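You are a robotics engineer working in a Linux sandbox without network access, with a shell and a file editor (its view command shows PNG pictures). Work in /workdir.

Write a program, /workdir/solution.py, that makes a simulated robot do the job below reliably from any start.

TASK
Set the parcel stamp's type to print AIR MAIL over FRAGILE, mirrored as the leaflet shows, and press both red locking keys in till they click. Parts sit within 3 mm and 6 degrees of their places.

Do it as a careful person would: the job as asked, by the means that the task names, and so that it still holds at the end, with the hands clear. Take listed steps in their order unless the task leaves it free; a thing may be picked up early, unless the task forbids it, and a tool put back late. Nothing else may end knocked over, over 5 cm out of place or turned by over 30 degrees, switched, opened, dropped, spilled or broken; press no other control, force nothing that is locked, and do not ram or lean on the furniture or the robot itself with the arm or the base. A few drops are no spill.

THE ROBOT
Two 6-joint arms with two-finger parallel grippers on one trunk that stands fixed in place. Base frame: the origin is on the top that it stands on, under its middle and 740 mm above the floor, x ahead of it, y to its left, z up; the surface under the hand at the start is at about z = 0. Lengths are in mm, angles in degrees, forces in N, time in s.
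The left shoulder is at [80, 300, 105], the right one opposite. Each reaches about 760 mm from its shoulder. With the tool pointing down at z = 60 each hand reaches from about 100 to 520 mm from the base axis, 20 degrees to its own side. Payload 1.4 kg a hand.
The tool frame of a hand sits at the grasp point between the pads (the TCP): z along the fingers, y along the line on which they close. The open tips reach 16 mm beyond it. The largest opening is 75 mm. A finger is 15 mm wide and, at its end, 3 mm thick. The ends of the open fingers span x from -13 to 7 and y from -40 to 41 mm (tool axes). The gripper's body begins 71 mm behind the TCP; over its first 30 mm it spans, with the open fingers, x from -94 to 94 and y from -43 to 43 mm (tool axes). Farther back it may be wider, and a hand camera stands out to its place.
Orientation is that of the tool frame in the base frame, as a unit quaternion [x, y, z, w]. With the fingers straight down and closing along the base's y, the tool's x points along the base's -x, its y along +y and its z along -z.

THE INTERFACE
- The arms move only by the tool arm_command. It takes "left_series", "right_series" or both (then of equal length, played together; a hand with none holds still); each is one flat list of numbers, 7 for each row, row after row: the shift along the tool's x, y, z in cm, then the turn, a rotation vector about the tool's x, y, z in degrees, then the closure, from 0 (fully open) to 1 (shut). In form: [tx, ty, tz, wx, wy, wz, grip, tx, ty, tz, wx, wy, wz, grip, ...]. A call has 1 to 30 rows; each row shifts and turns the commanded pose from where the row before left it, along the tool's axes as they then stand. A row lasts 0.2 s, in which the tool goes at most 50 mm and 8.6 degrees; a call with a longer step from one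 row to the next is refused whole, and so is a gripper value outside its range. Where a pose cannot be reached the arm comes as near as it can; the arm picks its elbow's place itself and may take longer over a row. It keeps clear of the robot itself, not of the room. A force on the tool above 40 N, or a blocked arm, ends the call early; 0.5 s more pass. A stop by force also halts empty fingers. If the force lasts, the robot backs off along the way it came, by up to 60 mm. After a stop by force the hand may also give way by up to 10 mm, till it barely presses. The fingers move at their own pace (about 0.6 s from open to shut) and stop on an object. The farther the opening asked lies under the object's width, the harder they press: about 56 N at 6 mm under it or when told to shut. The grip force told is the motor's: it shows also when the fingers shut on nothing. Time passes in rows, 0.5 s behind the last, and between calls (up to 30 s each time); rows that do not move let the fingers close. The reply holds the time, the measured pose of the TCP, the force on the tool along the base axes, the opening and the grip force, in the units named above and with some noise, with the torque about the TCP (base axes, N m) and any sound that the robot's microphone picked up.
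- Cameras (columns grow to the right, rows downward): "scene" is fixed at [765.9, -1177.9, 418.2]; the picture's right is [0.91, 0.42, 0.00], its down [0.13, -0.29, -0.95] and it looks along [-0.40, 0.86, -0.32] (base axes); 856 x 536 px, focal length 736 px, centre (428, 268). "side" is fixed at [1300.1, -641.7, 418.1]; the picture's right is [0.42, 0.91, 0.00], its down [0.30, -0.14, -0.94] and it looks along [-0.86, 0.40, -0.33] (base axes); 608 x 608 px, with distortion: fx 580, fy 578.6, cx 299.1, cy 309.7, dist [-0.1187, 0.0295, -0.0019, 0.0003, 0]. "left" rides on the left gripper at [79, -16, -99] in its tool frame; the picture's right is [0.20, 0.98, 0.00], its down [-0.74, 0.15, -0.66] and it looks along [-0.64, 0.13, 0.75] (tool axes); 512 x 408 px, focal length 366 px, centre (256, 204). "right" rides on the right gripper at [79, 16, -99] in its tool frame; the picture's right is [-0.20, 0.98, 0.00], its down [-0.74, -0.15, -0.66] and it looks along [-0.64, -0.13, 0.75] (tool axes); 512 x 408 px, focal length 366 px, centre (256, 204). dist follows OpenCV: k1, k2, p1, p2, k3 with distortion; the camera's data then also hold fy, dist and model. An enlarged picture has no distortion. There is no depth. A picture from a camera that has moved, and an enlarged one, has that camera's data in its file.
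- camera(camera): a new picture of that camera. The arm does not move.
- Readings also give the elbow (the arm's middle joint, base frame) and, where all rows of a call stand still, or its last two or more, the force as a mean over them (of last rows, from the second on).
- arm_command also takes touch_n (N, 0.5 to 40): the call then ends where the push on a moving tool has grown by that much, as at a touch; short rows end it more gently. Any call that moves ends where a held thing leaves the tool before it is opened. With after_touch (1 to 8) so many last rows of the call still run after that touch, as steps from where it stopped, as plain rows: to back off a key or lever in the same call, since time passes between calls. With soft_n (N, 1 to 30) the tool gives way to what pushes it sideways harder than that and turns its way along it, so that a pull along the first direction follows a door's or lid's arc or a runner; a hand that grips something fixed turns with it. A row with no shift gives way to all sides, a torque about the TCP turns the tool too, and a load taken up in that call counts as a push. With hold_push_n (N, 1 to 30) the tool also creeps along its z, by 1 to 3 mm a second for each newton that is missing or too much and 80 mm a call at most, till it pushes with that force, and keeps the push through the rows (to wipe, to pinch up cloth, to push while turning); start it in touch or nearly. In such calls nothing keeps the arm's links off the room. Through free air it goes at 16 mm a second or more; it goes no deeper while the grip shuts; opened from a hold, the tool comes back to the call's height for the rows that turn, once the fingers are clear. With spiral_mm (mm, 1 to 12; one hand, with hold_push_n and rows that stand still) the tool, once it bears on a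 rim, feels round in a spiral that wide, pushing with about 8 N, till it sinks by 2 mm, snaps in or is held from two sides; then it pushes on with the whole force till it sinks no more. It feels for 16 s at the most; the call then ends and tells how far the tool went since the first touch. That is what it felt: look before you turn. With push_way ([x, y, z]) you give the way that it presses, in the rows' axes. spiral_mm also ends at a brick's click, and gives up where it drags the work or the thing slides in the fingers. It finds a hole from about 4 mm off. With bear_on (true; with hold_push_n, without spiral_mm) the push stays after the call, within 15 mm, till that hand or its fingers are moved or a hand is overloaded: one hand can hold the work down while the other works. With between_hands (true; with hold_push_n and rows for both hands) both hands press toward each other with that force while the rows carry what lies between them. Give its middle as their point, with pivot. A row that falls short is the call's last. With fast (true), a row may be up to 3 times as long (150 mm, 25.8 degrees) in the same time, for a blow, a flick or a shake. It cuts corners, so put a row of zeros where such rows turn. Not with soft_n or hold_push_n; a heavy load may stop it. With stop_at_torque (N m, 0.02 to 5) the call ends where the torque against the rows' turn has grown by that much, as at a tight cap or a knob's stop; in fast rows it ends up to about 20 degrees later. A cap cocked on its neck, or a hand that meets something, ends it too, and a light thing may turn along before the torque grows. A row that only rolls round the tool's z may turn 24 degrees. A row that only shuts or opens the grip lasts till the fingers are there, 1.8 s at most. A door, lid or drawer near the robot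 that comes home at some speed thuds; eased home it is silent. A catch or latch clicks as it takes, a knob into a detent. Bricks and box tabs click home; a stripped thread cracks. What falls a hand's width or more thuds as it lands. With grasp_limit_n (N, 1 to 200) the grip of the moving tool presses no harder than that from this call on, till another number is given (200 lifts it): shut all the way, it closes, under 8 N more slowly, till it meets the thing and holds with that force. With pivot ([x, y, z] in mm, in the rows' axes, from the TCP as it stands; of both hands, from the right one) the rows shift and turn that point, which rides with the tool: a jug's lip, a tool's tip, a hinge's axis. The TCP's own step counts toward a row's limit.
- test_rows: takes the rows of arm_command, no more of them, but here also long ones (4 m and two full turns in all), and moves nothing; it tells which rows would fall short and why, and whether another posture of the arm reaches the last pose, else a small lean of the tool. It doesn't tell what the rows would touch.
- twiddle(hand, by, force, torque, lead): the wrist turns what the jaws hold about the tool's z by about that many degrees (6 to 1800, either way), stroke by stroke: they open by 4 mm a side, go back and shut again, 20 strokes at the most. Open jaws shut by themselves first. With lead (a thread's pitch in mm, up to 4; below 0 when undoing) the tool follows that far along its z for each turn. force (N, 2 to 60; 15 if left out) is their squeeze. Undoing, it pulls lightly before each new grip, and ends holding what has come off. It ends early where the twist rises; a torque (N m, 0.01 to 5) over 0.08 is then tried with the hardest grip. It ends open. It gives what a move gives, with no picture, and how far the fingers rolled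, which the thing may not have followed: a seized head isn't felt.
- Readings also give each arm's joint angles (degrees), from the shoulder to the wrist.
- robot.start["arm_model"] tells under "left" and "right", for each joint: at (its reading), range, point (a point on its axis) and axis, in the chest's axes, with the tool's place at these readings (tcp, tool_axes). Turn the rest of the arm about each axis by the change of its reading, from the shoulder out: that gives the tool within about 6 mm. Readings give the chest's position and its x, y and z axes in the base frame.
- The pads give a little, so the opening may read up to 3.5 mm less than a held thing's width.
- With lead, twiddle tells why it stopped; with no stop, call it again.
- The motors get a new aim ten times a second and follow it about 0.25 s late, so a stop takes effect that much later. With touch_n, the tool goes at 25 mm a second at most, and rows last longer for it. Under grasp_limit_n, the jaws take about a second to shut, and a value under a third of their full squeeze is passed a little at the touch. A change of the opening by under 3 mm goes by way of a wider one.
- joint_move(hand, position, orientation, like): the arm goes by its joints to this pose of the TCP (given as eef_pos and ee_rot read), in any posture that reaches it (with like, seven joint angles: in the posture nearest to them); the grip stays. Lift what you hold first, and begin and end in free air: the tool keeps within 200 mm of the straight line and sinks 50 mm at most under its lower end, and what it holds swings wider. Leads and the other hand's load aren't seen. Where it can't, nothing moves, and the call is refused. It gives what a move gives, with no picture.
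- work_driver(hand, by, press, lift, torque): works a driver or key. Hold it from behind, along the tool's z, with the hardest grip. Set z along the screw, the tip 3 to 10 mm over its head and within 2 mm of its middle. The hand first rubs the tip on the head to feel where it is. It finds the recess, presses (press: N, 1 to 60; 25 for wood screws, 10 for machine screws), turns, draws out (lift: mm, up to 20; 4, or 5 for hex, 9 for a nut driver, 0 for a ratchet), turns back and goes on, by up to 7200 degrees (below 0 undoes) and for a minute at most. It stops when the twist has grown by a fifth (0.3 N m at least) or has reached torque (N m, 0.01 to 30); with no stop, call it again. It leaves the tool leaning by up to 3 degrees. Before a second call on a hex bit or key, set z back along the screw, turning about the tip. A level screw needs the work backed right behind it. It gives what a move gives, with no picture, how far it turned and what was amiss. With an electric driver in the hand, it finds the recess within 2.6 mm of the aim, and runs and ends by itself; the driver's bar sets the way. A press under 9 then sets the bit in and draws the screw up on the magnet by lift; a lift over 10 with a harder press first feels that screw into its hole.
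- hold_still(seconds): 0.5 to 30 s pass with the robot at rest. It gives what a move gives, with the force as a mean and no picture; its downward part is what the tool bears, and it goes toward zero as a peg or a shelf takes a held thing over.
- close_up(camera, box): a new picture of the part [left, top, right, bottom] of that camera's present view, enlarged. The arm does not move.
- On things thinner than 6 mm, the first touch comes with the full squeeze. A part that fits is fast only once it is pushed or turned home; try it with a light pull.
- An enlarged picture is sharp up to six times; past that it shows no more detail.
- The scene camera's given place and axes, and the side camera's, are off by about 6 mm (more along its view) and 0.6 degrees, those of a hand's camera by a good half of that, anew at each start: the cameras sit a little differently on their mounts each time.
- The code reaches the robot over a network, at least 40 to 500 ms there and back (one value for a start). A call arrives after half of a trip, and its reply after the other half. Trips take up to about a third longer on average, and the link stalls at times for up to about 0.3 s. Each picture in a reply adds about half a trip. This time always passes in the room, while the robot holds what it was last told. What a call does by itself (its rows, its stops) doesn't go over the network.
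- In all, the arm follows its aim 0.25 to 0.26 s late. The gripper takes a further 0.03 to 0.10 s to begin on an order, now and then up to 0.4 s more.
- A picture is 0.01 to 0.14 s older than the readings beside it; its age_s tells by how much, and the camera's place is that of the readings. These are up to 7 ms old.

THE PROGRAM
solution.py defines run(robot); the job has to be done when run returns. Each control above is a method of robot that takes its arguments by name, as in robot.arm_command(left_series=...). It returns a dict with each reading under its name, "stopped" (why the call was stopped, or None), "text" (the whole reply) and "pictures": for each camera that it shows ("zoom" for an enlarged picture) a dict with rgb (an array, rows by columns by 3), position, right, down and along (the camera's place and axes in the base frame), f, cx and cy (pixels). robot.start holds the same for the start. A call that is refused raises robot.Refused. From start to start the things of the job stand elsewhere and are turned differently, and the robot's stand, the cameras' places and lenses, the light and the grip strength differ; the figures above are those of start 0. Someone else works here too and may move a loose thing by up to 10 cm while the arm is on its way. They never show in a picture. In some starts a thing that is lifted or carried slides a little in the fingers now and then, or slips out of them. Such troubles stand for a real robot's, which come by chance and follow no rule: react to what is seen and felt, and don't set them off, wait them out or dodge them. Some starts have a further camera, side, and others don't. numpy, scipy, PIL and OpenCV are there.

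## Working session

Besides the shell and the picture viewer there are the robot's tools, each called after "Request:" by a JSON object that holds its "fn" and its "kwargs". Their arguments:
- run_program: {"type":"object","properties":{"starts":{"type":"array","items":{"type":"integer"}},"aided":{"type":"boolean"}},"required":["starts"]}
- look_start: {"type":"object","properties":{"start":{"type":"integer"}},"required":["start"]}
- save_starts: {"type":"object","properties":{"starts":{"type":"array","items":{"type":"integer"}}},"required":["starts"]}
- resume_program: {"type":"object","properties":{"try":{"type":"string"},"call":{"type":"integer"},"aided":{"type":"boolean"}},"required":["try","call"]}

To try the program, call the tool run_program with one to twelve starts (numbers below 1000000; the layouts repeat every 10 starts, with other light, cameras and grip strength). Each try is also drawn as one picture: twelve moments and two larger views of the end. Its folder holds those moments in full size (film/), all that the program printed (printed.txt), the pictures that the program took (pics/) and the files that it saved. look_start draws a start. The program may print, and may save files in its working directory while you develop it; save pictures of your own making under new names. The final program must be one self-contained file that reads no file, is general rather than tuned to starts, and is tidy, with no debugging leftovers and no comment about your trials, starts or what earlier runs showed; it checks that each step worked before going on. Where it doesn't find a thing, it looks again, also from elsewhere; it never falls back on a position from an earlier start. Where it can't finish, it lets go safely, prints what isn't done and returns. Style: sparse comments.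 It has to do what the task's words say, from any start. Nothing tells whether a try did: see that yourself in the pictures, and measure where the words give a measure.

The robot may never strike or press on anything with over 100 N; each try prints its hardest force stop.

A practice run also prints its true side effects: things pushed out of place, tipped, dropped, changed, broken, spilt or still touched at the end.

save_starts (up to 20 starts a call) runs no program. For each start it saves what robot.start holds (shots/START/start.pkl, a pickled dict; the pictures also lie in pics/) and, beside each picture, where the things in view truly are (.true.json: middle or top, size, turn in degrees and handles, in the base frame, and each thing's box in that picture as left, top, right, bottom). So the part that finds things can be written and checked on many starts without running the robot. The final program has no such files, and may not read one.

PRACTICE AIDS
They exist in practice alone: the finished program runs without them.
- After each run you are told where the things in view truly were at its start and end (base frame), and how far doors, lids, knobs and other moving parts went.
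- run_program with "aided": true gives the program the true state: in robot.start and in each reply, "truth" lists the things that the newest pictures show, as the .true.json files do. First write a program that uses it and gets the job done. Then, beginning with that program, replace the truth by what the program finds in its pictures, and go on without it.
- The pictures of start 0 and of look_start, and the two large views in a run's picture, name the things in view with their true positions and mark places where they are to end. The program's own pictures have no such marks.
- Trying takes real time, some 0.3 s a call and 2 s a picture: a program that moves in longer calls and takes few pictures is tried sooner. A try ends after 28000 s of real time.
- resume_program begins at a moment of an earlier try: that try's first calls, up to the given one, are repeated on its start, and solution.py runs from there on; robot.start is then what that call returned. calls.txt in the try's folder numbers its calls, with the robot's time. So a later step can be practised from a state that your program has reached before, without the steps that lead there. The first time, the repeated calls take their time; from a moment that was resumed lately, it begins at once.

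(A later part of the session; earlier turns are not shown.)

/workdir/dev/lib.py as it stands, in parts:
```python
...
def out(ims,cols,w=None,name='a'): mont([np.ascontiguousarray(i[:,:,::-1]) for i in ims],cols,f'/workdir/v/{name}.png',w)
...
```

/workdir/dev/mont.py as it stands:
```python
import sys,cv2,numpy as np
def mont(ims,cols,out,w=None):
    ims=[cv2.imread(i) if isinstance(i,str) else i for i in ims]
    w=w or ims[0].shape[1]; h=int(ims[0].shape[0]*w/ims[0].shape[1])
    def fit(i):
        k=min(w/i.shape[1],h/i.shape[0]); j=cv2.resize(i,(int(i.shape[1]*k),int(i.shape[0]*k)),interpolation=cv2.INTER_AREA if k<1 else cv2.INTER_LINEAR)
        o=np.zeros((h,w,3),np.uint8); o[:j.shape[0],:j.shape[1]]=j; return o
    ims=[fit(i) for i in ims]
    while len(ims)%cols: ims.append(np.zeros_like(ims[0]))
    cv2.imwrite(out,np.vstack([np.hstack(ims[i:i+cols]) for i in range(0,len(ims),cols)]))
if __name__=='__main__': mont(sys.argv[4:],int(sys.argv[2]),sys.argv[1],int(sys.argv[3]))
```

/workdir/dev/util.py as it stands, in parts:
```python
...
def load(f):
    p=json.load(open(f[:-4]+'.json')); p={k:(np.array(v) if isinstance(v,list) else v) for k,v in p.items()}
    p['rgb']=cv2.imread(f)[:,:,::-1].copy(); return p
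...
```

```bash
cd /workdir; cat src/p3*.py src/p4*.py
```

```text
# ---------------------------------------------------------------- pictures and edge fitting

def camera_pose(picture):
    return pose(np.column_stack([picture[k] for k in ("right", "down", "along")]), picture["position"])


def sample(image, uv):
    flat = uv.reshape(-1, 2).astype(np.float32)
    grid = np.vstack([flat, np.zeros((-len(flat) % 1024, 2), np.float32)]).reshape(-1, 1024, 2)
    values = cv2.remap(image, grid, None, cv2.INTER_LINEAR).reshape(-1, *image.shape[2:])
    return values[:len(flat)].reshape(uv.shape[:-1] + image.shape[2:])


class View:
    """A picture of the hand's camera; T is the camera's pose and `free` marks what nothing known hides."""

    def __init__(self, picture, opening):
        self.f, self.c = picture["f"], np.array([picture["cx"], picture["cy"]]) - .5
        self.told = self.T = camera_pose(picture)
        self.opening = opening
        self.log = np.log(cv2.GaussianBlur(picture["rgb"].astype(np.float32), (0, 0), .8) + 10)
        self.free = np.ones(self.log.shape[:2], np.uint8)

    @property
    def eye(self):
        return self.T[:3, 3]

    def project(self, points):
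        d = (points - self.eye) @ self.T[:3, :3]
        return self.c + self.f * d[..., :2] / np.maximum(d[..., 2:], 1)

    def on_level(self, uv, z):
        uv = (np.asarray(uv, float) - self.c) / self.f
        ray = np.concatenate([uv, np.ones_like(uv[..., :1])], -1) @ self.T[:3, :3].T
        return self.eye + ray * (z - self.eye[2]) / np.minimum(ray[..., 2:], -1e-3)

    def scale(self, point):
        """Pixels per mm at a point."""
        return self.f / max(1, (point - self.eye) @ self.T[:3, 2])

    def outline(self, points, grow=0):
        """The mask of the convex hull of some points, grown by so many pixels."""
        mask = np.zeros_like(self.free)
        depth = (points - self.eye) @ self.T[:3, 2] - 10
        ahead, behind = points[depth > 0], points[depth <= 0]
        if len(ahead):
            share = (depth[depth > 0, None] / (depth[depth > 0, None] - depth[depth <= 0]))[..., None]
            cut = (ahead[:, None] + share * (behind - ahead[:, None])).reshape(-1, 3)
            hull = cv2.convexHull(self.project(np.vstack([ahead, cut])).round().astype(np.int32))
            cv2.fillPoly(mask, [hull], 1)
            if grow >= 1:
                cv2.polylines(mask, [hull], True, 1, int(2 * grow))
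        return mask

    def hide(self, points, grow=0):
        self.free = self.free & (1 - self.outline(points, grow))

    def sees(self, points):
        return sample(self.free.astype(np.float32), self.project(points)) > .99

    def tint(self, white):
        """Redness, yellowness and brightness of each pixel, against the table's."""
        r, g, b = np.moveaxis(self.log - white, -1, 0)
        return r - g, g - b, g


def dots(edges, step):
    """Points along edges (start, end, way to the darker side if known), with their directions and dark sides."""
    span = edges[:, 1] - edges[:, 0]
    counts = np.maximum(1, np.round(norm(span, axis=1) / step)).astype(int)
    index = np.repeat(np.arange(len(edges)), counts)
    share = np.concatenate([(np.arange(n) + .5) / n for n in counts])
    along = span / norm(span, axis=1, keepdims=True)
    return edges[index, 0] + share[:, None] * span[index], along[index], edges[index, 2]


def edge_normals(view, points, along, dark):
    uv = view.project(points)
    tangent = view.project(points + along) - uv
    normal = tangent[..., ::-1] * (1, -1) / (norm(tangent, axis=-1, keepdims=True) + 1e-9)
    return uv, normal, np.sign(((view.project(points + dark) - uv) * normal).sum(-1))


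class EdgeMap:
    """How well a picture supports edges of given directions, within `slack` pixels."""

    def __init__(self, view, channel, slack, faint=.025):
        self.view = view
        gx, gy = (cv2.GaussianBlur(cv2.Sobel(channel, cv2.CV_32F, i, 1 - i) / 8, (0, 0), .7) for i in (1, 0))
        size = np.sqrt(gx ** 2 + gy ** 2 + faint ** 2)
        gx, gy = gx / size * view.free, gy / size * view.free
        kernel = np.ones((int(slack) | 1,) * 2, np.uint8)
        maps = [np.maximum(math.cos(a) * gx + math.sin(a) * gy, 0) ** 8 for a in np.arange(24) * math.pi / 12]
        self.maps = np.array([cv2.GaussianBlur(cv2.dilate(m, kernel), (0, 0), slack / 2) for m in maps])

    def support(self, points, along, dark):
        uv, normal, sign = edge_normals(self.view, points, along, dark)
        way = np.round(np.arctan2(normal[..., 1], normal[..., 0]) * 12 / math.pi).astype(int) % 24
        last = np.array(self.view.free.shape[::-1]) - 1
        x, y = np.moveaxis(np.clip(uv.round(), 0, last).astype(int), -1, 0)
        seen = (self.view.free[y, x] > 0) & (x > 0) & (y > 0) & (x < last[0]) & (y < last[1])
        strength = np.maximum(self.maps[way, y, x] * (sign <= 0), self.maps[(way + 12) % 24, y, x] * (sign >= 0))
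        return strength * seen, seen


def find_edges(view, points, along, dark, reach):
    """For each model point: the nearest good edge across it, its normal, its weight, and whether it is in sight."""
    uv, normal, sign = edge_normals(view, points, along, dark)
    steps = np.arange(-math.ceil(reach) - 1, math.ceil(reach) + 1.1, .5)
    tangent = normal[:, ::-1] * (-1, 1)
    strip = (uv[:, None, None] + steps[:, None, None] * normal[:, None, None]
             + np.linspace(-3, 3, 5)[:, None] * tangent[:, None, None])
    profile = sample(view.log, strip).mean(2)
    seen = sample(view.free.astype(np.float32), strip).min(2) > .99
    change = profile[:, 2:] - profile[:, :-2]
    size = norm(change, axis=2) * (seen[:, 2:] & seen[:, :-2])
    left, mid, right, steps = size[:, :-2], size[:, 1:-1], size[:, 2:], steps[2:-2]
    peak = (mid >= left) & (mid > right) & (left * right > 0) & (change[:, 1:-1].sum(2) * sign[:, None] <= 0)
    best = (peak * mid / (mid + .1) * np.exp(-(steps / reach) ** 2)).argmax(1)
    left, mid, right, peak = (a[np.arange(len(best)), best] for a in (left, mid, right, peak))
    offset = steps[best] + peak * .25 * (right - left) / np.maximum(2 * mid - left - right, 1e-6)
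    seen = seen[:, seen.shape[1] // 2]
    return uv + offset[:, None] * normal, normal, seen * peak * mid ** 2 / (mid ** 2 + .035 ** 2), seen


class Fit:
    """Moves a model's pose T until its edges lie on a picture's. `doubt` is how far T may be off (mm, degrees)."""

    def __init__(self, view, T, model, reaches, step, doubt, axes=np.eye(3), near=1.):
        self.view, prior = view, T
        frame = np.kron(np.eye(2), axes)
        stiffness = frame @ np.diag(1 / np.square(doubt)) @ frame.T
        for reach in reaches:
            local, along, dark = dots(model(apply(inv(T), view.eye)), step)
            found, normal, weight, seen = find_edges(view, apply(T, local), along @ T[:3, :3].T, dark @ T[:3, :3].T, reach)
            for _ in range(3):
                points = apply(T, local)
                uv = view.project(points)
                miss = ((found - uv) * normal).sum(1)
                slope = np.stack([((view.project(points + e) - uv) * normal).sum(1) for e in np.eye(3) / 100], 1) * 100
                J = np.hstack([slope, np.radians(np.cross(points - T[:3, 3], slope))])
                trust = weight / (near ** 2 * (1 + (miss / (.3 * reach + .2)) ** 2) ** 2)
                self.information = J.T @ (J * trust[:, None])
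                move = np.linalg.solve(self.information + stiffness, J.T @ (trust * miss) + stiffness @ twist(T, prior))
                T = pose(rot(move[3:]) @ T[:3, :3], T[:3, 3] + move[:3])
        self.T, self.along, self.seen = T, along, seen
        self.hits = weight * (abs(miss) < near)

    def quality(self, which=True):
        return (self.hits * which).sum() / max(1, (self.seen & which).sum())


def twist(A, B):
    return np.r_[B[:3, 3] - A[:3, 3], rotvec(B[:3, :3] @ A[:3, :3].T)]


def table_colour(views):
    """The commonest colour that is not wood."""
    pixels = np.vstack([view.log[view.free > 0][::23] for view in views])
    redness = pixels[:, 0] - pixels[:, 2]
    return np.median(pixels[redness < np.percentile(redness, 20) + .25], 0)


# ---------------------------------------------------------------- the stamp and the leaflet

# The stamp's frame lies in the middle of its top: x along the rows, y toward the long row.
STAMP_TOP, STAMP_HALF = 76, (85.3, 40)
CHANNEL_DEPTH, CHANNEL_WIDTH = 8, 20.8
CHANNELS = ((20, 72.6), (-20, 64.4))  # middle line, half length
STAMP_BOXES = (((-85.5, -40, -20), (85.5, 40, 0)), ((-99, -53, -STAMP_TOP), (99, 53, -10)))
LEAFLET_HALF, LEAFLET_HEIGHT, LEAFLET_LEAN = 210, 300, 60
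UNKNOWN = (0, 0, 0)


def stamp_edges(eye):
    (length, width), edges = STAMP_HALF, []
    for s in (-1, 1):
        edges += [((-length, s * width, 0), (length, s * width, 0), UNKNOWN),
                  ((s * length, -width, 0), (s * length, width, 0), UNKNOWN)]
        for middle, half in CHANNELS:
            y = middle + s * CHANNEL_WIDTH / 2
            for a, b, inward in np.array([((-half, y, 0), (half, y, 0), (0, -s, 0)),
                                          ((s * half, middle - 9, 0), (s * half, middle + 9, 0), (-s, 0, 0))]):
                edges.append((a, b, inward))
                if (eye - a) @ inward > .25 * eye[2]:
                    trim, floor = 3 * (b - a) / norm(b - a), (0, 0, -CHANNEL_DEPTH)
                    edges.append((a + trim + floor, b - trim + floor, -inward))
    return np.array(edges, float)


def stamp_merit(fit):
    across = abs(fit.along[:, 1]) > .5
    return ((fit.hits - .4 * fit.seen) * (1 + 2 * across)).sum()


def fully_seen(fit):
    across = abs(fit.along[:, 1]) > .5
    return fit.quality() > .65 and fit.quality(across) > .7 and fit.seen.mean() > .6 and fit.seen[across].mean() > .5


def wood_patch(view, white):
    """Pixels of the largest dark brown patch."""
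    red, yellow, _ = view.tint(white)
    wood = ((red > .2) & (red < .9) & (yellow > 0) & (yellow < red)).astype(np.uint8) & view.free
    count, labels, stats, _ = cv2.connectedComponentsWithStats(cv2.morphologyEx(wood, cv2.MORPH_OPEN, np.ones((5, 5))))
    if count < 2:
        return np.zeros((0, 2), int)
    return np.argwhere(labels == 1 + stats[1:, cv2.CC_STAT_AREA].argmax())[:, ::-1]


def grain_heading(view, patch):
    """The heading of the edges in a patch on the stamp's top, modulo 90 degrees."""
    gx, gy = (cv2.Sobel(view.log[..., 1], cv2.CV_32F, i, 1 - i)[patch[:, 1], patch[:, 0]] for i in (1, 0))
    size = np.hypot(gx, gy) + 1e-6
    way = view.on_level(patch + np.c_[-gy, gx] / size[:, None], STAMP_TOP) - view.on_level(patch, STAMP_TOP)
    return np.degrees(np.angle(np.minimum(size, .5) ** 2 @ np.exp(4j * np.arctan2(way[:, 1], way[:, 0])))) / 4


def search_stamp(view, guesses, span):
    """The best fit of the empty stamp within `span` mm of some guessed poses."""
    support, tries = EdgeMap(view, view.log.sum(2) * .6, 5).support, []
    grid = np.array(list(itertools.product(np.arange(-span, span + 1, 3.5), np.arange(-span, span + 1, 3.), [0])))
    for T in guesses:
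        points, along, dark = (a @ T[:3, :3].T for a in dots(stamp_edges(apply(inv(T), view.eye)), 14))
        for farther in (.93, .965, 1, 1.035, 1.07):
            places = view.eye + (apply(T, grid) - view.eye) * farther
            strength, seen = support(places[:, None] + points, along, dark)
            score = (strength - .3 * seen).sum(1)
            tries.append((score.max(), pose(T[:3, :3], places[score.argmax()])))
    tries.sort(key=lambda t: -t[0])
    fits = [Fit(view, T, stamp_edges, (8, 6, 4, 3, 2, 2), 4, [30] * 3 + [10] * 3) for _, T in tries[:2 + len(guesses)]]
    return max(fits, key=stamp_merit)


def leaflet_corners():
    """In the frame at the middle of its lower edge, x along that edge and y away from the reader."""
    up = rx(LEAFLET_LEAN)[:, 1] * LEAFLET_HEIGHT
    return np.array([(s * LEAFLET_HALF, 0, 2) + h * up for s, h in ((-1, 0), (1, 0), (1, 1), (-1, 1))])


def search_leaflet(views, stamp):
    """The leaflet's pose and the share of its outline that the pictures confirm."""
    a, b, c, d = leaflet_corners()
    outline = np.array([(a, b, (0, -1, 0)), (b, c, (1, 0, 0)), (c, d, UNKNOWN), (d, a, (-1, 0, 0))], float)
    maps = [EdgeMap(view, view.log[..., 0], 5, .02) for view in views]

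    def rate(poses, edges):
        poses = np.array(poses)
        turned = [np.einsum("hij,nj->hni", poses[:, :3, :3], part) for part in dots(edges, 20)]
        turned[0] += poses[:, None, :3, 3]
        strength, seen = np.sum([m.support(*turned) for m in maps], 0).sum(2)
        return strength - .25 * seen, strength / np.maximum(seen, 30)

    ground = stamp @ shift(z=-STAMP_TOP)
    lines = [ground @ pose(rz(turn)) @ shift(y=depth) for turn in np.arange(-36, 37, 1.5) for depth in range(80, 420, 4)]
    score, _ = rate(lines, outline[:1])
    poses = [lines[i] @ shift(x) for i in np.argsort(-score)[:25] for x in range(-320, 321, 4)]
    score, _ = rate(poses, outline)
    poses = [poses[score.argmax()] @ pose(rz(turn), (x, y, 0))
             for turn in (-1, -.5, 0, .5, 1) for x in range(-6, 7, 2) for y in range(-4, 5, 2)]
    score, share = rate(poses, outline)
    return poses[score.argmax()], share[score.argmax()]


# ---------------------------------------------------------------- from the arm's readings to its true pose

def finger_tips(views):
    """Pixels of the two fingertips, from many pictures in which only the fingers stay dark; None if unclear."""
    lightest = np.exp(np.percentile([view.log[..., 0] for view in views], 85, axis=0))
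    dark = lightest < .6 * np.median(lightest[300:340, 100:150]) + .4 * np.median(lightest[:90])
    labels = cv2.connectedComponents(dark.astype(np.uint8))[1]
    tips = []
    for (left, right), root in (((110, 210), (320, 130)), ((320, 410), (300, 450))):
        rows, columns = np.nonzero(labels[:, left:right] == labels[root])
        if not dark[root] or not 100 < rows.min() < 210:
            return None
        top = rows <= rows.min() + 4
        tips.append((left + columns[top].mean(), rows[top].mean()))
    return np.array(tips)


class Calibration:
    """The joints' offsets, the camera's seat on the hand, and the stamp's place."""

    SPREAD = np.array([3] * 5 + [.35] * 3 + [2.5] * 3)

    def __init__(self, told_mount):
        self.told_mount = told_mount
        self.adopt(np.zeros(len(self.SPREAD)))

    def adopt(self, x):
        self.x, self.offsets = x, np.r_[0, x[:5]]
        self.mount = self.told_mount @ pose(rot(x[5:8]), x[8:11])

    def true(self, told):
        return fk(ik(told) + self.offsets)

    def camera(self, view):
        return self.true(view.told @ inv(self.told_mount)) @ self.mount

    def solve(self, fits, tips=None):
        """Adjusts itself to fits of the stamp from many postures; gives the stamp's pose and each fit's misfit."""
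        floor = np.diag(np.square([.5] * 3 + [.15] * 3))
        weights = [np.linalg.inv(np.linalg.cholesky(np.linalg.inv(fit.information) / 4 + floor)) for fit in fits]
        angles = [ik(fit.view.told @ inv(self.told_mount)) for fit in fits]
        view = fits[0].view

        def stamp_of(x):
            return pose(rz(x[-1]), (x[-3], x[-2], STAMP_TOP))

        def misfits(x):
            self.adopt(x[:-3])
            misses = [weight @ twist(fit.T, fit.view.T @ inv(fk(q + self.offsets) @ self.mount) @ stamp_of(x))
                      for fit, weight, q in zip(fits, weights, angles)]
            if tips is not None:
                points = [(5.2, side * (view.opening / 2 + 2), 15.3) for side in (-1, 1)]
                misses.append((view.project(apply(view.T @ inv(self.mount), points)) - tips).ravel() / .7)
            return np.concatenate(misses + [x[:-3] / self.SPREAD])

        first = self.camera(view) @ inv(view.T) @ fits[0].T
        start = np.r_[self.x, first[:2, 3], heading(first[:, 0])]
        x = least_squares(misfits, start, loss="soft_l1", f_scale=2, max_nfev=30, ftol=1e-4).x
        return stamp_of(x), norm(misfits(x)[:6 * len(fits)].reshape(-1, 6), axis=1)
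```

```bash
cd /workdir; cat src/p5*.py src/p6*.py src/p7*.py src/p8*.py
```

```text
# ---------------------------------------------------------------- type blocks and keys

# A part's frame lies in the middle of its body: x along the row, y toward its letter's head, z out of its face.
KEY, BLANK = "key", "blank"
TYPE_SIZE, KEY_SIZE, LETTER_RISE = np.array([16., 20, 21]), np.array([14., 20, 20]), 2
BEVEL = .15
STROKES = {}


def size_of(kind):
    return KEY_SIZE if kind == KEY else TYPE_SIZE


def face_corners(size, axis, side):
    return np.roll([(side, -1, -1), (side, 1, -1), (side, 1, 1), (side, -1, 1)], axis, 1) * size / 2


def facing_sides(size, eye, least=0.):
    return [(axis, side) for axis in range(3) for side in (-1, 1) if side * eye[axis] - size[axis] / 2 > least * norm(eye)]


def cuboid_edges(size):
    def edges(eye):
        wide, found = facing_sides(size, eye, .12), []
        for (a, s), (b, t) in itertools.combinations(itertools.product(range(3), (-1, 1)), 2):
            if a != b and ((a, s) in wide or (b, t) in wide):
                middle = np.eye(3)[a] * s * (size[a] / 2 - BEVEL) + np.eye(3)[b] * t * (size[b] / 2 - BEVEL)
                along = np.eye(3)[3 - a - b] * (size / 2 - 1.2)
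                found.append((middle - along, middle + along, UNKNOWN))
        return np.array(found, float)
    return edges


def part_colours(view, white):
    """How much each pixel looks like a block's bare side, and like a key."""
    red, yellow, _ = view.tint(white)
    tan = np.clip((yellow - .07) / .08, 0, 1) * np.clip((.6 * yellow + .08 - red) / .06, 0, 1)
    return tan, np.clip((red - abs(yellow) - .3) / .15, 0, 1)


class Part:
    """A block or key; `kind` is None for a block that has shown no letter yet."""

    def __init__(self, kind, T):
        self.kind, self.T = kind, T

    @property
    def size(self):
        return size_of(self.kind)

    @property
    def place(self):
        return self.T[:3, 3]

    def box(self):
        return self.T, -self.size / 2, self.size / 2 + (0, 0, 0 if self.kind in (KEY, BLANK) else LETTER_RISE)

    def corners(self):
        return apply(self.T, corners(*self.box()[1:]))


def paint(canvas, uv, value):
    cv2.fillConvexPoly(canvas, (uv * 16).round().astype(np.int32), value, shift=4)


def colour_pattern(uv_of, shape, size, eye, lettered):
    """Weights that reward a part's colour on its bare faces and count it against the letter's face and the rim."""
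    pattern = np.zeros(shape, np.float32)
    paint(pattern, cv2.convexHull(uv_of(corners(-size / 2 - 1.5, size / 2 + 1.5)).astype(np.float32))[:, 0], -.5)
    for face in facing_sides(size, eye):
        paint(pattern, uv_of(face_corners(size, *face)), -1 if lettered and face == (2, 1) else 2)
    return pattern


def rough_poses(view, colour, seed, level, is_key, reach):
    """Poses (with whether a letter shows) of a part resting at some level near a point, by its colour alone."""
    size, fine, half = size_of(KEY if is_key else None), 1.7, 36
    middle = view.project(seed)
    seed = view.on_level(middle, level + 10)
    ratio, span = view.scale(seed) / fine, half + int(reach * fine)
    grid = middle + np.moveaxis(np.mgrid[-span:span + 1, -span:span + 1][::-1], 0, -1) * ratio
    patch = .5 + sample(cv2.GaussianBlur((colour - .5) * view.free, (0, 0), ratio / 2), grid)
    rests = [(np.eye(3), False, 180), (ry(90), False, 90 if is_key else 180)]
    if not is_key:
        rests += [(rx(90), False, 180), (np.eye(3), True, 180), (ry(90), True, 360), (rx(90), True, 360)]
    found = []
    for rest, lettered, period in rests:
        tries = []
        for turn in np.arange(0, period, 7.5):
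            T = pose(rz(turn) @ rest, seed)
            eye = apply(inv(T), view.eye)
            if lettered and (2, 1) not in facing_sides(size, eye):
                continue
            pattern = colour_pattern(lambda points: half + (view.project(apply(T, points)) - middle) / ratio,
                                     (2 * half + 1,) * 2, size, eye, lettered)
            _, score, _, at = cv2.minMaxLoc(cv2.matchTemplate(patch, pattern, cv2.TM_CCORR) - float((pattern == 2).sum()))
            T[:3, 3] = view.on_level(middle + (np.array(at) + half - span) * ratio, level + abs(rest[2]) @ size / 2)
            tries.append((score, turn, T))
        tries.sort(key=lambda t: -t[0])
        others = [t for t in tries if abs(wrap(t[1] - tries[0][1], period)) > 25]
        found += [(score, T, lettered) for score, _, T in tries[:1] + others[:1]]
    best = max(score for score, _, _ in found)
    return [(T, lettered) for score, T, lettered in found if score > max(0, .7 * best - 30)]


def colour_match(view, colour, T, size, lettered):
    pattern = colour_pattern(lambda points: view.project(apply(T, points)), colour.shape, size,
                             apply(inv(T), view.eye), lettered) * view.free
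    bare = (pattern == 2).sum()
    return ((pattern * colour).sum() - bare) / (bare + 15 * view.scale(T[:3, 3]) ** 2)


def face_picture(view, T):
    """The brightness of a block's face at the letter's height, four pixels to the mm, x to the right and y up."""
    y, x = np.mgrid[9.5:-9.6:-.25, -7.5:7.6:.25]
    return sample(view.log[..., 1], view.project(apply(T, np.dstack([x, y, 0 * x + TYPE_SIZE[2] / 2 + LETTER_RISE / 2]))))


def fit_cuboid(view, T, size):
    px = view.scale(T[:3, 3])
    return Fit(view, T, cuboid_edges(size), [max(2, px * mm) for mm in (2, 1.3, .8, .5, .4)], 1.2,
               (8, 8, 5, 1.2, 1.2, 8), near=max(1, .25 * px))


# ---------------------------------------------------------------- keeping clear of things

def hand_balls(opening):
    """Balls (x, y, z, radius) in the tool's frame that stand for the hand."""
    balls = []
    for z in (16, 12, 8, 4, 0, -5, -10, -16, -23, -30, -37, -44, -51):
        back = np.interp(z, (-51, -46, -35, 16), (-94, -70, -52, -4))
        thick = np.interp(z, (-45, -15, 0, 16), (25, 10, 6, 3))
        for x in np.linspace(back, 7, 4 if z > -10 else 6):
            balls += [(x, side * (opening / 2 + out), z, 0) for side in (-1, 1) for out in (0, thick)]
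    wide = max(43, opening / 2 + 28)
    balls += [(x, y, -72, 12) for x in np.linspace(-85, -2, 6) for y in np.linspace(9 - wide, wide - 9, 6)]
    balls += [(-44, 0, z, 31) for z in (-100, -125)] + [(86, 17, -109, 19)]
    balls += [(x, x / 5, -112, 9) for x in (0, 15, 30, 45, 60)]
    return np.array(balls, float)


def arm_balls(points, axes):
    elbow, knuckle, wrist = points[2:5]
    balls = [(*(elbow + t * (knuckle - elbow)), 48) for t in np.linspace(0, 1, 7)]
    return np.array(balls + [(*(wrist - d * axes[4]), 38) for d in (-10, 20, 50)])


class Boxes:
    """Things in the way, each as (pose, low corner, high corner)."""

    def __init__(self, boxes):
        self.boxes = boxes
        frames = np.array([inv(T @ pose(p=np.add(lo, hi) / 2)) for T, lo, hi in boxes])
        self.turns, self.shifts = frames[:, :3, :3].transpose(0, 2, 1), frames[:, None, :3, 3]
        self.halves = np.array([np.subtract(hi, lo) / 2 for _, lo, hi in boxes])[:, None]

    def distance(self, points):
        beyond = abs(points @ self.turns + self.shifts) - self.halves
        return (norm(np.maximum(beyond, 0), axis=2) + np.minimum(beyond.max(2), 0)).min(0)

    def screens(self, eye, points):
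        """Which of the points are hidden from the eye."""
        start = eye[None] @ self.turns + self.shifts
        way = points @ self.turns + self.shifts - start + 1e-9
        a, b = (-self.halves - start) / way, (self.halves - start) / way
        enter, leave = np.minimum(a, b).max(2), np.maximum(a, b).min(2)
        return ((enter < leave) & (enter < 1) & (leave > 0)).any(0)

    def clearance(self, q, balls):
        """The room left at these joint angles, in mm; the bulky parts must keep 4 mm more than the fingertips."""
        T, points, axes = chain(q)
        hand = np.c_[apply(T, balls[:, :3]), balls[:, 3] + np.interp(balls[:, 2], (-50, -10), (4, 0))]
        every = np.vstack([hand, arm_balls(points, axes)])
        upper_arm = points[1] + np.outer(np.linspace(0, 1, 9), points[2] - points[1])
        own = (norm(hand[:, None, :3] - upper_arm, axis=2).min(1) - hand[:, 3]).min() - 35
        return min(own, (np.minimum(self.distance(every[:, :3]), every[:, 2]) - every[:, 3]).min())


def robot_boxes():
    boxes = [(shift(), (-51, -51, 0), (51, 51, 45)), (pose(ry(-13)), (-24, -24, 0), (24, 24, 480)),
             (shift(60, 300), (-70, -110, 60), (70, 280, 450))]
    for side in (-300, 300):
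        boxes += [(shift(60, side), (-36, -100, 0), (36, 100, 20)), (shift(60, side), (-38, -38, 0), (38, 38, 75))]
    return boxes


def leaflet_boxes(T, half=LEAFLET_HALF):
    return [(T @ pose(rx(LEAFLET_LEAN)), (-half - 3, -2, -8), (half + 3, LEAFLET_HEIGHT + 5, 3)),
            (T, (-.75 * half, 65, 0), (.75 * half, 200, 110))]


def joint_steps(a, b, mm=40, degrees=7.5):
    """Joint angles from a to b, so close together that the tool can go from each to the next in one row."""
    count = max(1, math.ceil(abs(b - a).max() / degrees))
    while True:
        steps = np.linspace(a, b, count + 1)
        poses = [fk(q) for q in steps]
        worst = (np.array([gap(A, B) for A, B in zip(poses, poses[1:])]) / (mm, degrees)).max()
        if worst <= 1:
            return list(steps[1:])
        count = math.ceil(count * worst)


def line_steps(A, B, mm=40, degrees=7.5):
    distance, angle = gap(A, B)
    move, count = twist(A, B), max(1, math.ceil(max(distance / mm, angle / degrees) - 1e-6))
    return [pose(rot(move[3:] * t) @ A[:3, :3], A[:3, 3] + move[:3] * t) for t in np.arange(1, count + 1) / count]


# ---------------------------------------------------------------- moving and looking

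class Setback(Exception):
    """A step went wrong; the job may go on after a new look."""


class Arm:
    """The right arm. All poses are true ones, as far as the calibration knows."""

    def __init__(self, robot):
        self.robot = robot
        self.note(robot.start)
        self.calibration = Calibration(inv(self.told) @ camera_pose(robot.start["pictures"]["right"]))
        self.aim, self.closure, self.sounds = self.told, 0., []

    def note(self, reply):
        self.told = pose(Rotation.from_quat(reply["right_ee_rot"]).as_matrix(), reply["right_eef_pos"])
        self.opening, self.force = reply["right_opening"], np.array(reply["right_wrist_force"])

    @property
    def T(self):
        return self.calibration.true(self.told)

    @property
    def goal(self):
        return self.calibration.true(self.aim)

    def slack(self, T):
        """Degrees left to the nearest joint limit at a pose."""
        q = ik(T)
        told = q - self.calibration.offsets
        return min((told - LOW).min(), (HIGH - told).min(), q[2] - LOW[2])

    def play(self, poses, **options):
        """Runs through the poses, one to a row; gives the reason if the robot stopped early."""
        aims = [fk(ik(T) - self.calibration.offsets) for T in poses]
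        aims = [step for A, B in zip([self.aim] + aims, aims) for step in line_steps(A, B, 49, 8.5)]
        for first in range(0, len(aims), 30):
            rows = []
            for aim in aims[first:first + 30]:
                step, self.aim = inv(self.aim) @ aim, aim
                rows += [*(step[:3, 3] / 10), *rotvec(step), self.closure]
            reply = self.robot.arm_command(right_series=[float(x) for x in rows], **options)
            self.note(reply)
            self.reply = reply
            if reply["stopped"]:
                self.aim = self.told
                return reply["stopped"]
        return None

    def line(self, T, mm=40, **options):
        return self.play(line_steps(self.goal, T, mm) + [T], **options)

    def settle(self, T, within=.5, tries=3):
        """Creeps up to a pose, making up for the joints' friction and sag."""
        for _ in range(tries):
            distance, angle = gap(self.T, T)
            if distance < within and angle < within:
                break
            self.aim = self.told
            self.line(T)

    def jaws(self, opening):
        self.closure = min(1, max(0, 1 - opening / FULL_OPENING))
        return self.play([self.goal])

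    def park_left(self):
        start = self.robot.start
        T = pose(Rotation.from_quat(start["left_ee_rot"]).as_matrix(), np.add(start["left_eef_pos"], (0, -600, 0)))
        path = [T] + line_steps(T, polar(0, 170, 150, -5)) + [polar(a, 170, 150, -5) for a in range(8, 89, 8)]
        steps = [inv(A) @ B for A, B in zip(path, path[1:])]
        self.robot.arm_command(left_series=[float(x) for D in steps for x in (*(D[:3, 3] / 10), *rotvec(D), 0)])

    def look(self, box=None):
        reply = self.robot.camera(camera="right") if box is None else self.robot.close_up(camera="right", box=box)
        return self.locate(View(reply["pictures"]["right" if box is None else "zoom"], self.opening))

    def locate(self, view):
        view.T = self.calibration.camera(view)
        view.hand = view.T @ inv(self.calibration.mount)
        view.free = np.ones_like(view.free)
        margin = view.f / 366 * (3 if self.calibration.x.any() else 14)
        for hull in finger_hulls(view.opening) + [corners((-94, -43, -84), (7, 43, -64))]:
            view.hide(apply(view.hand, hull), margin)
        return view

    def zoom(self, view, point, span):
        """An enlarged picture, `span` mm high, around a point of a wide one."""
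        size = np.array(view.free.shape[::-1])
        half = size * min(.5, max(1 / 12, span * view.scale(point) / size[1] / 2))
        middle = np.clip(view.project(point) + .5, half, size - half)
        return self.look([float(x) for x in np.clip(np.r_[middle - half, middle + half], 0, np.tile(size, 2))])


# ---------------------------------------------------------------- what stands where

GAZE = np.array([-.39, -.08, .917])  # a line of sight, in the tool's axes, that passes well clear of the fingers


class Scene:
    """Finds the stamp, the leaflet and the loose parts, and takes the arm safely among them."""

    def __init__(self, arm):
        self.arm = arm
        self.stamp = self.white = self.held = None
        self.leaflet, self.parts, self.trays = [], [], []
        self.rng = np.random.default_rng(0)

    def fixtures(self):
        stamp = [] if self.stamp is None else [(self.stamp, *box) for box in STAMP_BOXES]
        return robot_boxes() + stamp + self.leaflet

    def obstacles(self, but=None):
        return Boxes(self.fixtures() + self.trays + [part.box() for part in self.parts if part is not but])

    def route(self, goal):
        """Joint angles that lead to a pose through free air, or None."""
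        boxes, balls = self.obstacles(), hand_balls(max(self.arm.opening, 30))
        if self.held is not None:
            balls = np.vstack([balls, (*self.held.T[:3, 3], 17)])
        ends = ik(self.arm.goal), ik(goal)
        tight = [boxes.clearance(q, balls) for q in ends]
        places = [fk(q)[:3, 3] for q in ends]

        def free(a, b):
            for q in joint_steps(a, b, 15, 5):
                away = [norm(fk(q)[:3, 3] - place) for place in places]
                if boxes.clearance(q, balls) < min(22, *(room - 1.5 + d / 5 for room, d in zip(tight, away))):
                    return False
            return True

        def exits(q):
            T = fk(q)
            azimuth, radius = q[0], norm(T[:2, 3] - BASE[:2])
            raised = [shift(z=max(30, height - T[2, 3])) @ T for height in (90, 150)] + [T @ shift(z=-80)]
            drawn_in = [polar(azimuth, min(radius, r), z, tilt, q[5]) for r, z, tilt in ((420, 200, 25), (280, 170, 5))]
            first = [ik(U) for U in raised if self.arm.slack(U) > 1]
            second = [ik(U) for U in drawn_in if self.arm.slack(U) > 1]
            return [[q]] + [[q, a] for a in first + second] + [[q, a, b] for a in first for b in second]

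        ways = [a + b[::-1] for a in exits(ends[0]) for b in exits(ends[1])]
        ways.sort(key=lambda way: abs(np.diff(way, axis=0)).max(1).sum() + 10 * len(way))
        known = {}
        for way in ways:
            legs = {(a.tobytes(), b.tobytes()): (a, b) for a, b in zip(way, way[1:])}
            if all(known.get(name, True) for name in legs) and all(
                    known[name] if name in known else known.setdefault(name, free(*leg)) for name, leg in legs.items()):
                return [q for leg in legs.values() for q in joint_steps(*leg)]
        return None

    def travel(self, goal):
        way = self.route(goal)
        if way is None:
            raise Setback("no free way")
        stopped = self.arm.play([fk(q) for q in way] + [goal])
        if stopped:
            raise Setback(stopped)

    def facing(self, target, R, distance):
        """The tool's pose, turned as R, in which the camera has a point in good sight."""
        return pose(R, target - R @ (self.arm.calibration.mount[:3, 3] + distance * GAZE))

    def roomy(self, T, boxes, room=25):
        return self.arm.slack(T) > 2.5 and boxes.clearance(ik(T), hand_balls(FULL_OPENING)) > room

    def find_stamp(self):
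        """A first fit of the stamp, as the uncalibrated arm sees it."""
        views = []
        for azimuth, radius in ((10, 270), (10, 170), (40, 230), (-25, 230), (70, 230), (-55, 230)):
            self.travel(polar(azimuth, radius, 190 if radius > 200 else 150, 12 if radius > 200 else 0))
            views.append(self.arm.look())
            self.white = table_colour(views)
            patch = wood_patch(views[-1], self.white)
            if len(patch) < 1500:
                continue
            target = np.median(views[-1].on_level(patch, STAMP_TOP), 0)
            for tilt, roll in ((8, 0), (16, -35), (16, 35), (24, 0)):
                T = self.facing(target, polar(heading(target - BASE), 0, 0, tilt, roll)[:3, :3], 215 + 2 * tilt)
                if norm(T[:2, 3] - BASE[:2]) > 370 or not self.roomy(T, self.obstacles()):
                    continue
                self.travel(T)
                view = self.arm.look()
                patch = wood_patch(view, self.white)
                if len(patch) < 1500:
                    break
                target, turn = np.median(view.on_level(patch, STAMP_TOP), 0), grain_heading(view, patch)
                fit = search_stamp(view, [pose(rz(turn + 90 * k), target) for k in range(4)], 42)
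                if fully_seen(fit) and stamp_merit(fit) > 1.1 * stamp_merit(search_stamp(view, [fit.T @ pose(rz(180))], 0)):
                    return fit
        raise Setback("the stamp is not in sight")

    def calibrate(self):
        arm, fits, views = self.arm, [self.find_stamp()], []
        self.stamp, _ = arm.calibration.solve(fits)
        behind = pose(rz(heading(self.stamp[:3, 3] - BASE) - 90), (*self.stamp[:2, 3], 0))
        self.leaflet = leaflet_boxes(behind @ shift(y=110), 500)
        boxes, postures = self.obstacles(), []
        for _ in range(4000):
            R = rz(heading(self.stamp[:3, 3] - BASE)) @ rot(self.rng.uniform(-1, 1, 3) * (35, 35, 0)) @ DOWN
            R = R @ rz(self.rng.uniform(-100, 100))
            T = self.facing(self.stamp[:3, 3], R, self.rng.uniform(215, 330))
            if (R @ GAZE)[2] < -.7 and T[2, 3] > 125 and self.roomy(T, boxes, 35):
                postures.append(ik(T))
            if len(postures) == 300:
                break
        used = [ik(arm.T)]
        while len(fits) < 14 and len(used) < min(24, len(postures)):
            spread = norm((np.array(postures)[:, None] - used) * (1, 1, 1, 1, 1, .35), axis=2).min(1)
            used.append(postures[spread.argmax()])
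            try:
                self.travel(fk(used[-1]))
            except Setback:
                continue
            views.append(arm.look())
            fit = search_stamp(views[-1], [self.stamp], 30 if len(fits) < 5 else 12)
            if fully_seen(fit):
                fits.append(fit)
                self.stamp, _ = arm.calibration.solve(fits)
        if len(fits) < 6:
            raise Setback("the stamp cannot be measured")
        self.stamp, misfits = arm.calibration.solve(fits)
        fits = [fit for fit, misfit in zip(fits, misfits) if misfit < 2.5 * np.median(misfits)]
        self.stamp, _ = arm.calibration.solve(fits, finger_tips(views))
        return views

    def find_leaflet(self, views):
        for azimuth in (20, 50, -10, 80):
            self.travel(polar(azimuth, min(300, norm(self.stamp[:2, 3] - BASE[:2]) + 30), 260, 30))
            views = views + [self.arm.look()]
        views = [self.arm.locate(view) for view in views]
        for view in views:
            for box in STAMP_BOXES:
                view.hide(apply(self.stamp, corners(*box)), 4)
        self.white = table_colour(views)
        T, share = search_leaflet(views[-4:], self.stamp)
        if share > .45:
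            self.leaflet = leaflet_boxes(T)
        return T, share
```

```bash
cd /workdir; cat dev/lib.py dev/build.py dev/t_blk.py dev/e7.py; cat dev/mock.py | head -80
```

```text
import glob,pickle,json,sys,time,os
for _f in sorted(glob.glob('/workdir/src/p[0-9]*.py')): exec(compile(open(_f).read(),_f,'exec'))
from util import load,dataset
from mont import mont
np.set_printoptions(precision=2,suppress=True,linewidth=170)
def rgb(v): return np.clip(np.exp(v.log)-10,0,255).astype(np.uint8)
def show(v,T,S,col=(0,255,0),im=None,k=1):
    im=cv2.resize(rgb(v),None,fx=k,fy=k,interpolation=cv2.INTER_CUBIC) if im is None else im
    for a,b,*_ in S:
        P=apply(T,[a,b])
        if ((P-v.eye)@v.T[:3,2]).min()<10: continue
        p,q=(v.project(P)+.5)*k-.5
        if max(abs(p).max(),abs(q).max())<1e4: cv2.line(im,tuple((p*16).astype(int)),tuple((q*16).astype(int)),col,1,cv2.LINE_AA,4)
    return im
def box_lines(sz):
    h=np.array(sz)/2; S=[]
    for i in range(3):
        for u in (-1,1):
            for v in (-1,1): S.append([np.roll([-1,u,v],i)*h,np.roll([1,u,v],i)*h])
    return np.array(S)
def out(ims,cols,w=None,name='a'): mont([np.ascontiguousarray(i[:,:,::-1]) for i in ims],cols,f'/workdir/v/{name}.png',w)
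def mask_hand(v,cal,grow=4):
    T=v.T@inv(cal.mount)
    for h in finger_hulls(v.opening)+[corners((-94,-43,-84),(7,43,-64))]: v.hide(apply(T,h),grow)
def loadrun(run):
    L=pickle.load(open(run+'/log.pkl','rb')); F=[f for f in sorted(glob.glob(run+'/pics/*.png')) if '/000_' not in f]
    assert len(F)==len(L['log']),(len(F),len(L['log']))
    for e,f in zip(L['log'],F): e['file']=f
    return L
def mkview(e,T=None):
    v=View(load(e['file']),e['open']); v.T=e['T'] if T is None else T; v.hand=v.T@inv(e['T'])@e['hand']
    for hull in finger_hulls(v.opening)+[corners((-94,-43,-84),(7,43,-64))]: v.hide(apply(v.hand,hull),3*v.f/366)
    return v
import sys,glob
parts=sorted(glob.glob('/workdir/src/p[0-9]*.py'))+['/workdir/dev/'+a for a in sys.argv[1:]]
open('/workdir/solution.py','w').write(''.join(open(p).read() for p in parts))
from lib import *
def items(runs):
    for run in runs:
        L=loadrun(run)
        for e in L['log']:
            if isinstance(e['tag'],dict) and ik(e['hand'])[2]>30: yield L,e
if __name__=='__main__':
  ims=[]; faces=[]
  for L,e in items(sorted(glob.glob('../runs/012_start2?'))):
    t=e['tag']; v=mkview(e); key='key' in t['name']; col=part_colours(v,L['white'])[key]; t0=time.time()
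    m=(col>.5).astype(np.uint8); n,lab,st,ce=cv2.connectedComponentsWithStats(m); ce=ce[1:][st[1:,4]>300]; uv=ce[norm(ce-v.project(np.array(t['centre'])),axis=1).argmin()]
    seed=v.on_level(uv,10); R=[]; size=size_of(KEY if key else None)
    for T,let in rough_poses(v,col,seed,0,key,14):
        f=fit_cuboid(v,T,size); R.append((f.quality()+colour_match(v,col,f.T,size,let),f.quality(),let,f.T))
    R.sort(key=lambda r:-r[0]); sc,q,let,T=R[0]; up=abs(T[2,:3]).argmax()
    print(t['name'][:9],t['tilt'],f'{v.scale(seed):.1f}',len(R),[f"{r[0]:.2f}{'xyz'[abs(r[3][2,:3]).argmax()]}{'L'*r[2]}" for r in R[:4]],f'q{q:.2f}',(T[:3,3]-t['centre']+(0,0,1.5*('letter' in t['name'] and t['tilt']==0))).round(1),round(wrap(heading(T[:,0])-t['yaw'],180)),round(math.degrees(math.acos(abs(T[2,up]))),1),f'{time.time()-t0:.1f}s')
    im=np.clip(rgb(v)*(150/np.exp(L['white'])),0,255).astype(np.uint8); show(v,T,cuboid_edges(size)(apply(inv(T),v.eye)),im=im)
    c=np.clip(v.project(T[:3,3]),110,[402,298]).astype(int); ims.append(im[c[1]-110:c[1]+110,c[0]-110:c[0]+110])
    if let:
        if abs(wrap(heading(T[:,0])-t['yaw']))>90: T=T@pose(rz(180))
        faces.append((t['name'][7],face_picture(v,T)))
  out(ims,8); pickle.dump(faces,open('/tmp/faces.pkl','wb'))

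import pickle,time
def run(robot):
    t0=time.process_time(); arm=Arm(robot); sc=Scene(arm); LOG=[]; look=arm.look
    def lk(box=None):
        v=look(box); LOG.append(dict(T=v.T,told=v.told,open=v.opening,tag=TAG[0],hand=v.hand)); return v
    arm.look=lk; TAG=['cal']; solve=arm.calibration.solve
    def sv(fits,tips=None):
        r=solve(fits,tips); LAST[:]=[len(fits),r[1].round(1),tips]; return r
    arm.calibration.solve=sv; LAST=[]
    try:
        arm.park_left(); arm.line(polar(0,300,170,5))
        views=sc.calibrate(); print(len(LOG),LAST,arm.calibration.x.round(2),sc.stamp[:3,3].round(1),heading(sc.stamp[:,0]),time.process_time()-t0)
        TAG[0]='leaf'; L,share=sc.find_leaflet(views); print(L[:3,3].round(),heading(L[:,0]),share)
        truth=robot.camera(camera='scene')['truth']; LOG.append(dict(tag='scene'))
        sc.trays=[(pose(rz(t['yaw']),t['centre']),(-12,-12,-12),(12,12,12)) for t in truth]
        rng=np.random.default_rng(int(abs(arm.calibration.x[0])*1e4))
        extra=[dict(centre=np.array(p),name='extra') for p in []]
        for t in sorted(truth,key=lambda t:heading(np.array(t['centre'])-BASE)):
            c=np.array(t['centre']); boxes=sc.obstacles(); n=0
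            if rng.random()<.35 and t['tilt']<45 and 'key' not in t['name'] and 'blank' not in t['name']: continue
            for k in range(200):
                R=polar(heading(c-BASE),0,0,rng.uniform(-10,55),rng.uniform(-90,90))[:3,:3]; T=sc.facing(c,R,rng.uniform(185,420) if rng.random()<.5 else 190)
                if not sc.roomy(T,boxes,15) or Boxes(sc.fixtures()).screens(apply(T,[79,16,-99]),c[None])[0]: continue
                try: sc.travel(T)
                except Setback as e: print(e); continue
                TAG[0]='wide'; v=arm.look(); TAG[0]=t; arm.zoom(v,c,75); break
            else: print('no view',t)
    finally:
        pickle.dump(dict(log=LOG,white=sc.white,stamp=sc.stamp,leaflet=sc.leaflet,x=arm.calibration.x,mount=arm.calibration.mount),open('log.pkl','wb'))
    print(time.process_time()-t0)
import pickle,sys,runpy,numpy as np,copy,os
from scipy.spatial.transform import Rotation as R_
import core0
class Mock:
    class Refused(Exception): pass
    def __init__(s,n=0):
        s.start=pickle.load(open(f'/workdir/shots/{n}/start.pkl','rb')); s.start['truth']=[]
        s.T=core0.pose(R_.from_quat(s.start['right_ee_rot']).as_matrix(),s.start['right_eef_pos']); s.n=0
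    def arm_command(s,right_series=None,left_series=None,**k):
        rows=np.array(right_series or left_series).reshape(-1,7); assert len(rows)<=30
        r=dict(s.start); s.n+=1
        if right_series:
          for w in rows:
            assert np.linalg.norm(w[:3])<=5 and (np.linalg.norm(w[3:6])<=8.6 or not w[:5].any()) and 0<=w[6]<=1,w
            s.T=s.T@core0.pose(core0.rot(w[3:6]),w[:3]*10)
            if not core0.ok(s.T,0): print('unreachable',s.T[:3,3].round(),core0.ik(s.T))
          r['right_opening']=75*(1-w[6])
        r['right_eef_pos']=list(s.T[:3,3]); r['right_ee_rot']=list(R_.from_matrix(s.T[:3,:3]).as_quat()); return r
    def camera(s,camera): return {'pictures':{camera:s.start['pictures'][camera]}}
    def close_up(s,camera,box):
        H,W=s.start['pictures'][camera]['rgb'].shape[:2]; assert 0<=box[0]<box[2]<=W and 0<=box[1]<box[3]<=H,box
        return {'pictures':{'zoom':s.start['pictures'][camera]}}
if __name__=='__main__':
    os.chdir('/tmp'); m=Mock(); runpy.run_path('/workdir/solution.py')['run'](m); print('mock ok',m.n)
```

View /workdir/start0/pics/000_scene.png

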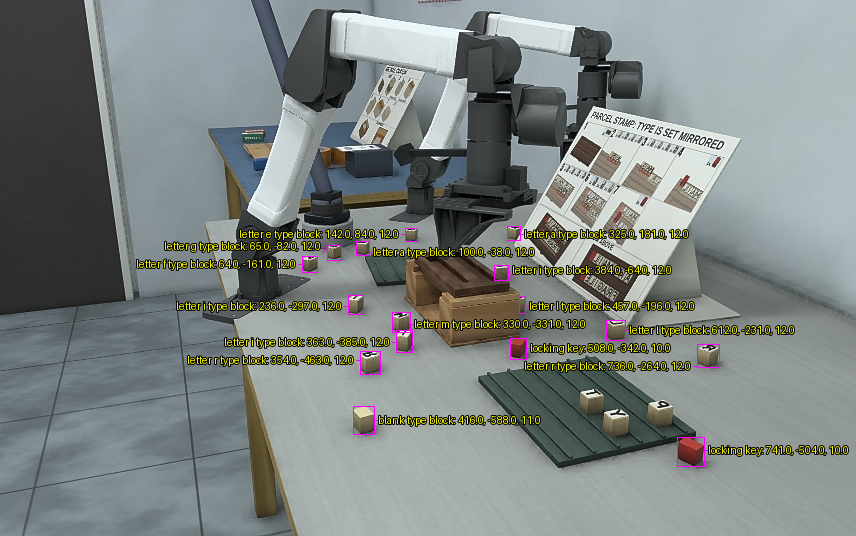

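```bash
cd /workdir/dev; export OMP_NUM_THREADS=1; cat > t_font.py <<'E'
from lib import *
F=pickle.load(open('/tmp/faces.pkl','rb'))
ims=[]
for l,f in sorted(F,key=lambda t:t[0]):
    g=np.exp(f); g=np.clip((g-g.min())/(g.max()-g.min())*255,0,255).astype(np.uint8)
    g=cv2.resize(g,None,fx=3,fy=3,interpolation=cv2.INTER_CUBIC); g=cv2.cvtColor(g,cv2.COLOR_GRAY2RGB); cv2.putText(g,l,(2,14),0,.5,(255,0,0),1); ims.append(g)
print(len(ims),f.shape); out(ims,8)
E
python3 t_font.py; ls ../runs/013_start22/pics | tail -30; ls ../runs/007_start0/pics | head -60 | tr '\n' ' '
```

```text
23 (77, 61)
013_right.json
013_right.png
016_right.json
016_right.png
018_right.json
018_right.png
021_right.json
021_right.png
023_right.json
023_right.png
025_right.json
025_right.png
028_right.json
028_right.png
030_right.json
030_right.png
033_right.json
033_right.png
035_right.json
035_right.png
037_right.json
037_right.png
040_right.json
040_right.png
042_right.json
042_right.png
045_right.json
045_right.png
047_right.json
047_right.png
000_left.json 000_left.png 000_right.json 000_right.png 000_scene.json 000_scene.png 000_side.json 000_side.png 003_right.json 003_right.png 004_zoom.json 004_zoom.png 009_right.json 009_right.png 011_right.json 011_right.png 014_right.json 014_right.png 016_right.json 016_right.png 017_zoom.json 017_zoom.png 020_right.json 020_right.png 023_right.json 023_right.png 024_zoom.json 024_zoom.png 026_zoom.json 026_zoom.png 027_scene.json 027_scene.png 028_zoom.json 028_zoom.png 029_zoom.json 029_zoom.png 031_zoom.json 031_zoom.png 033_right.json 033_right.png 034_zoom.json 034_zoom.png 037_right.json 037_right.png 038_zoom.json 038_zoom.png 040_right.json 040_right.png 041_zoom.json 041_zoom.png 
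```

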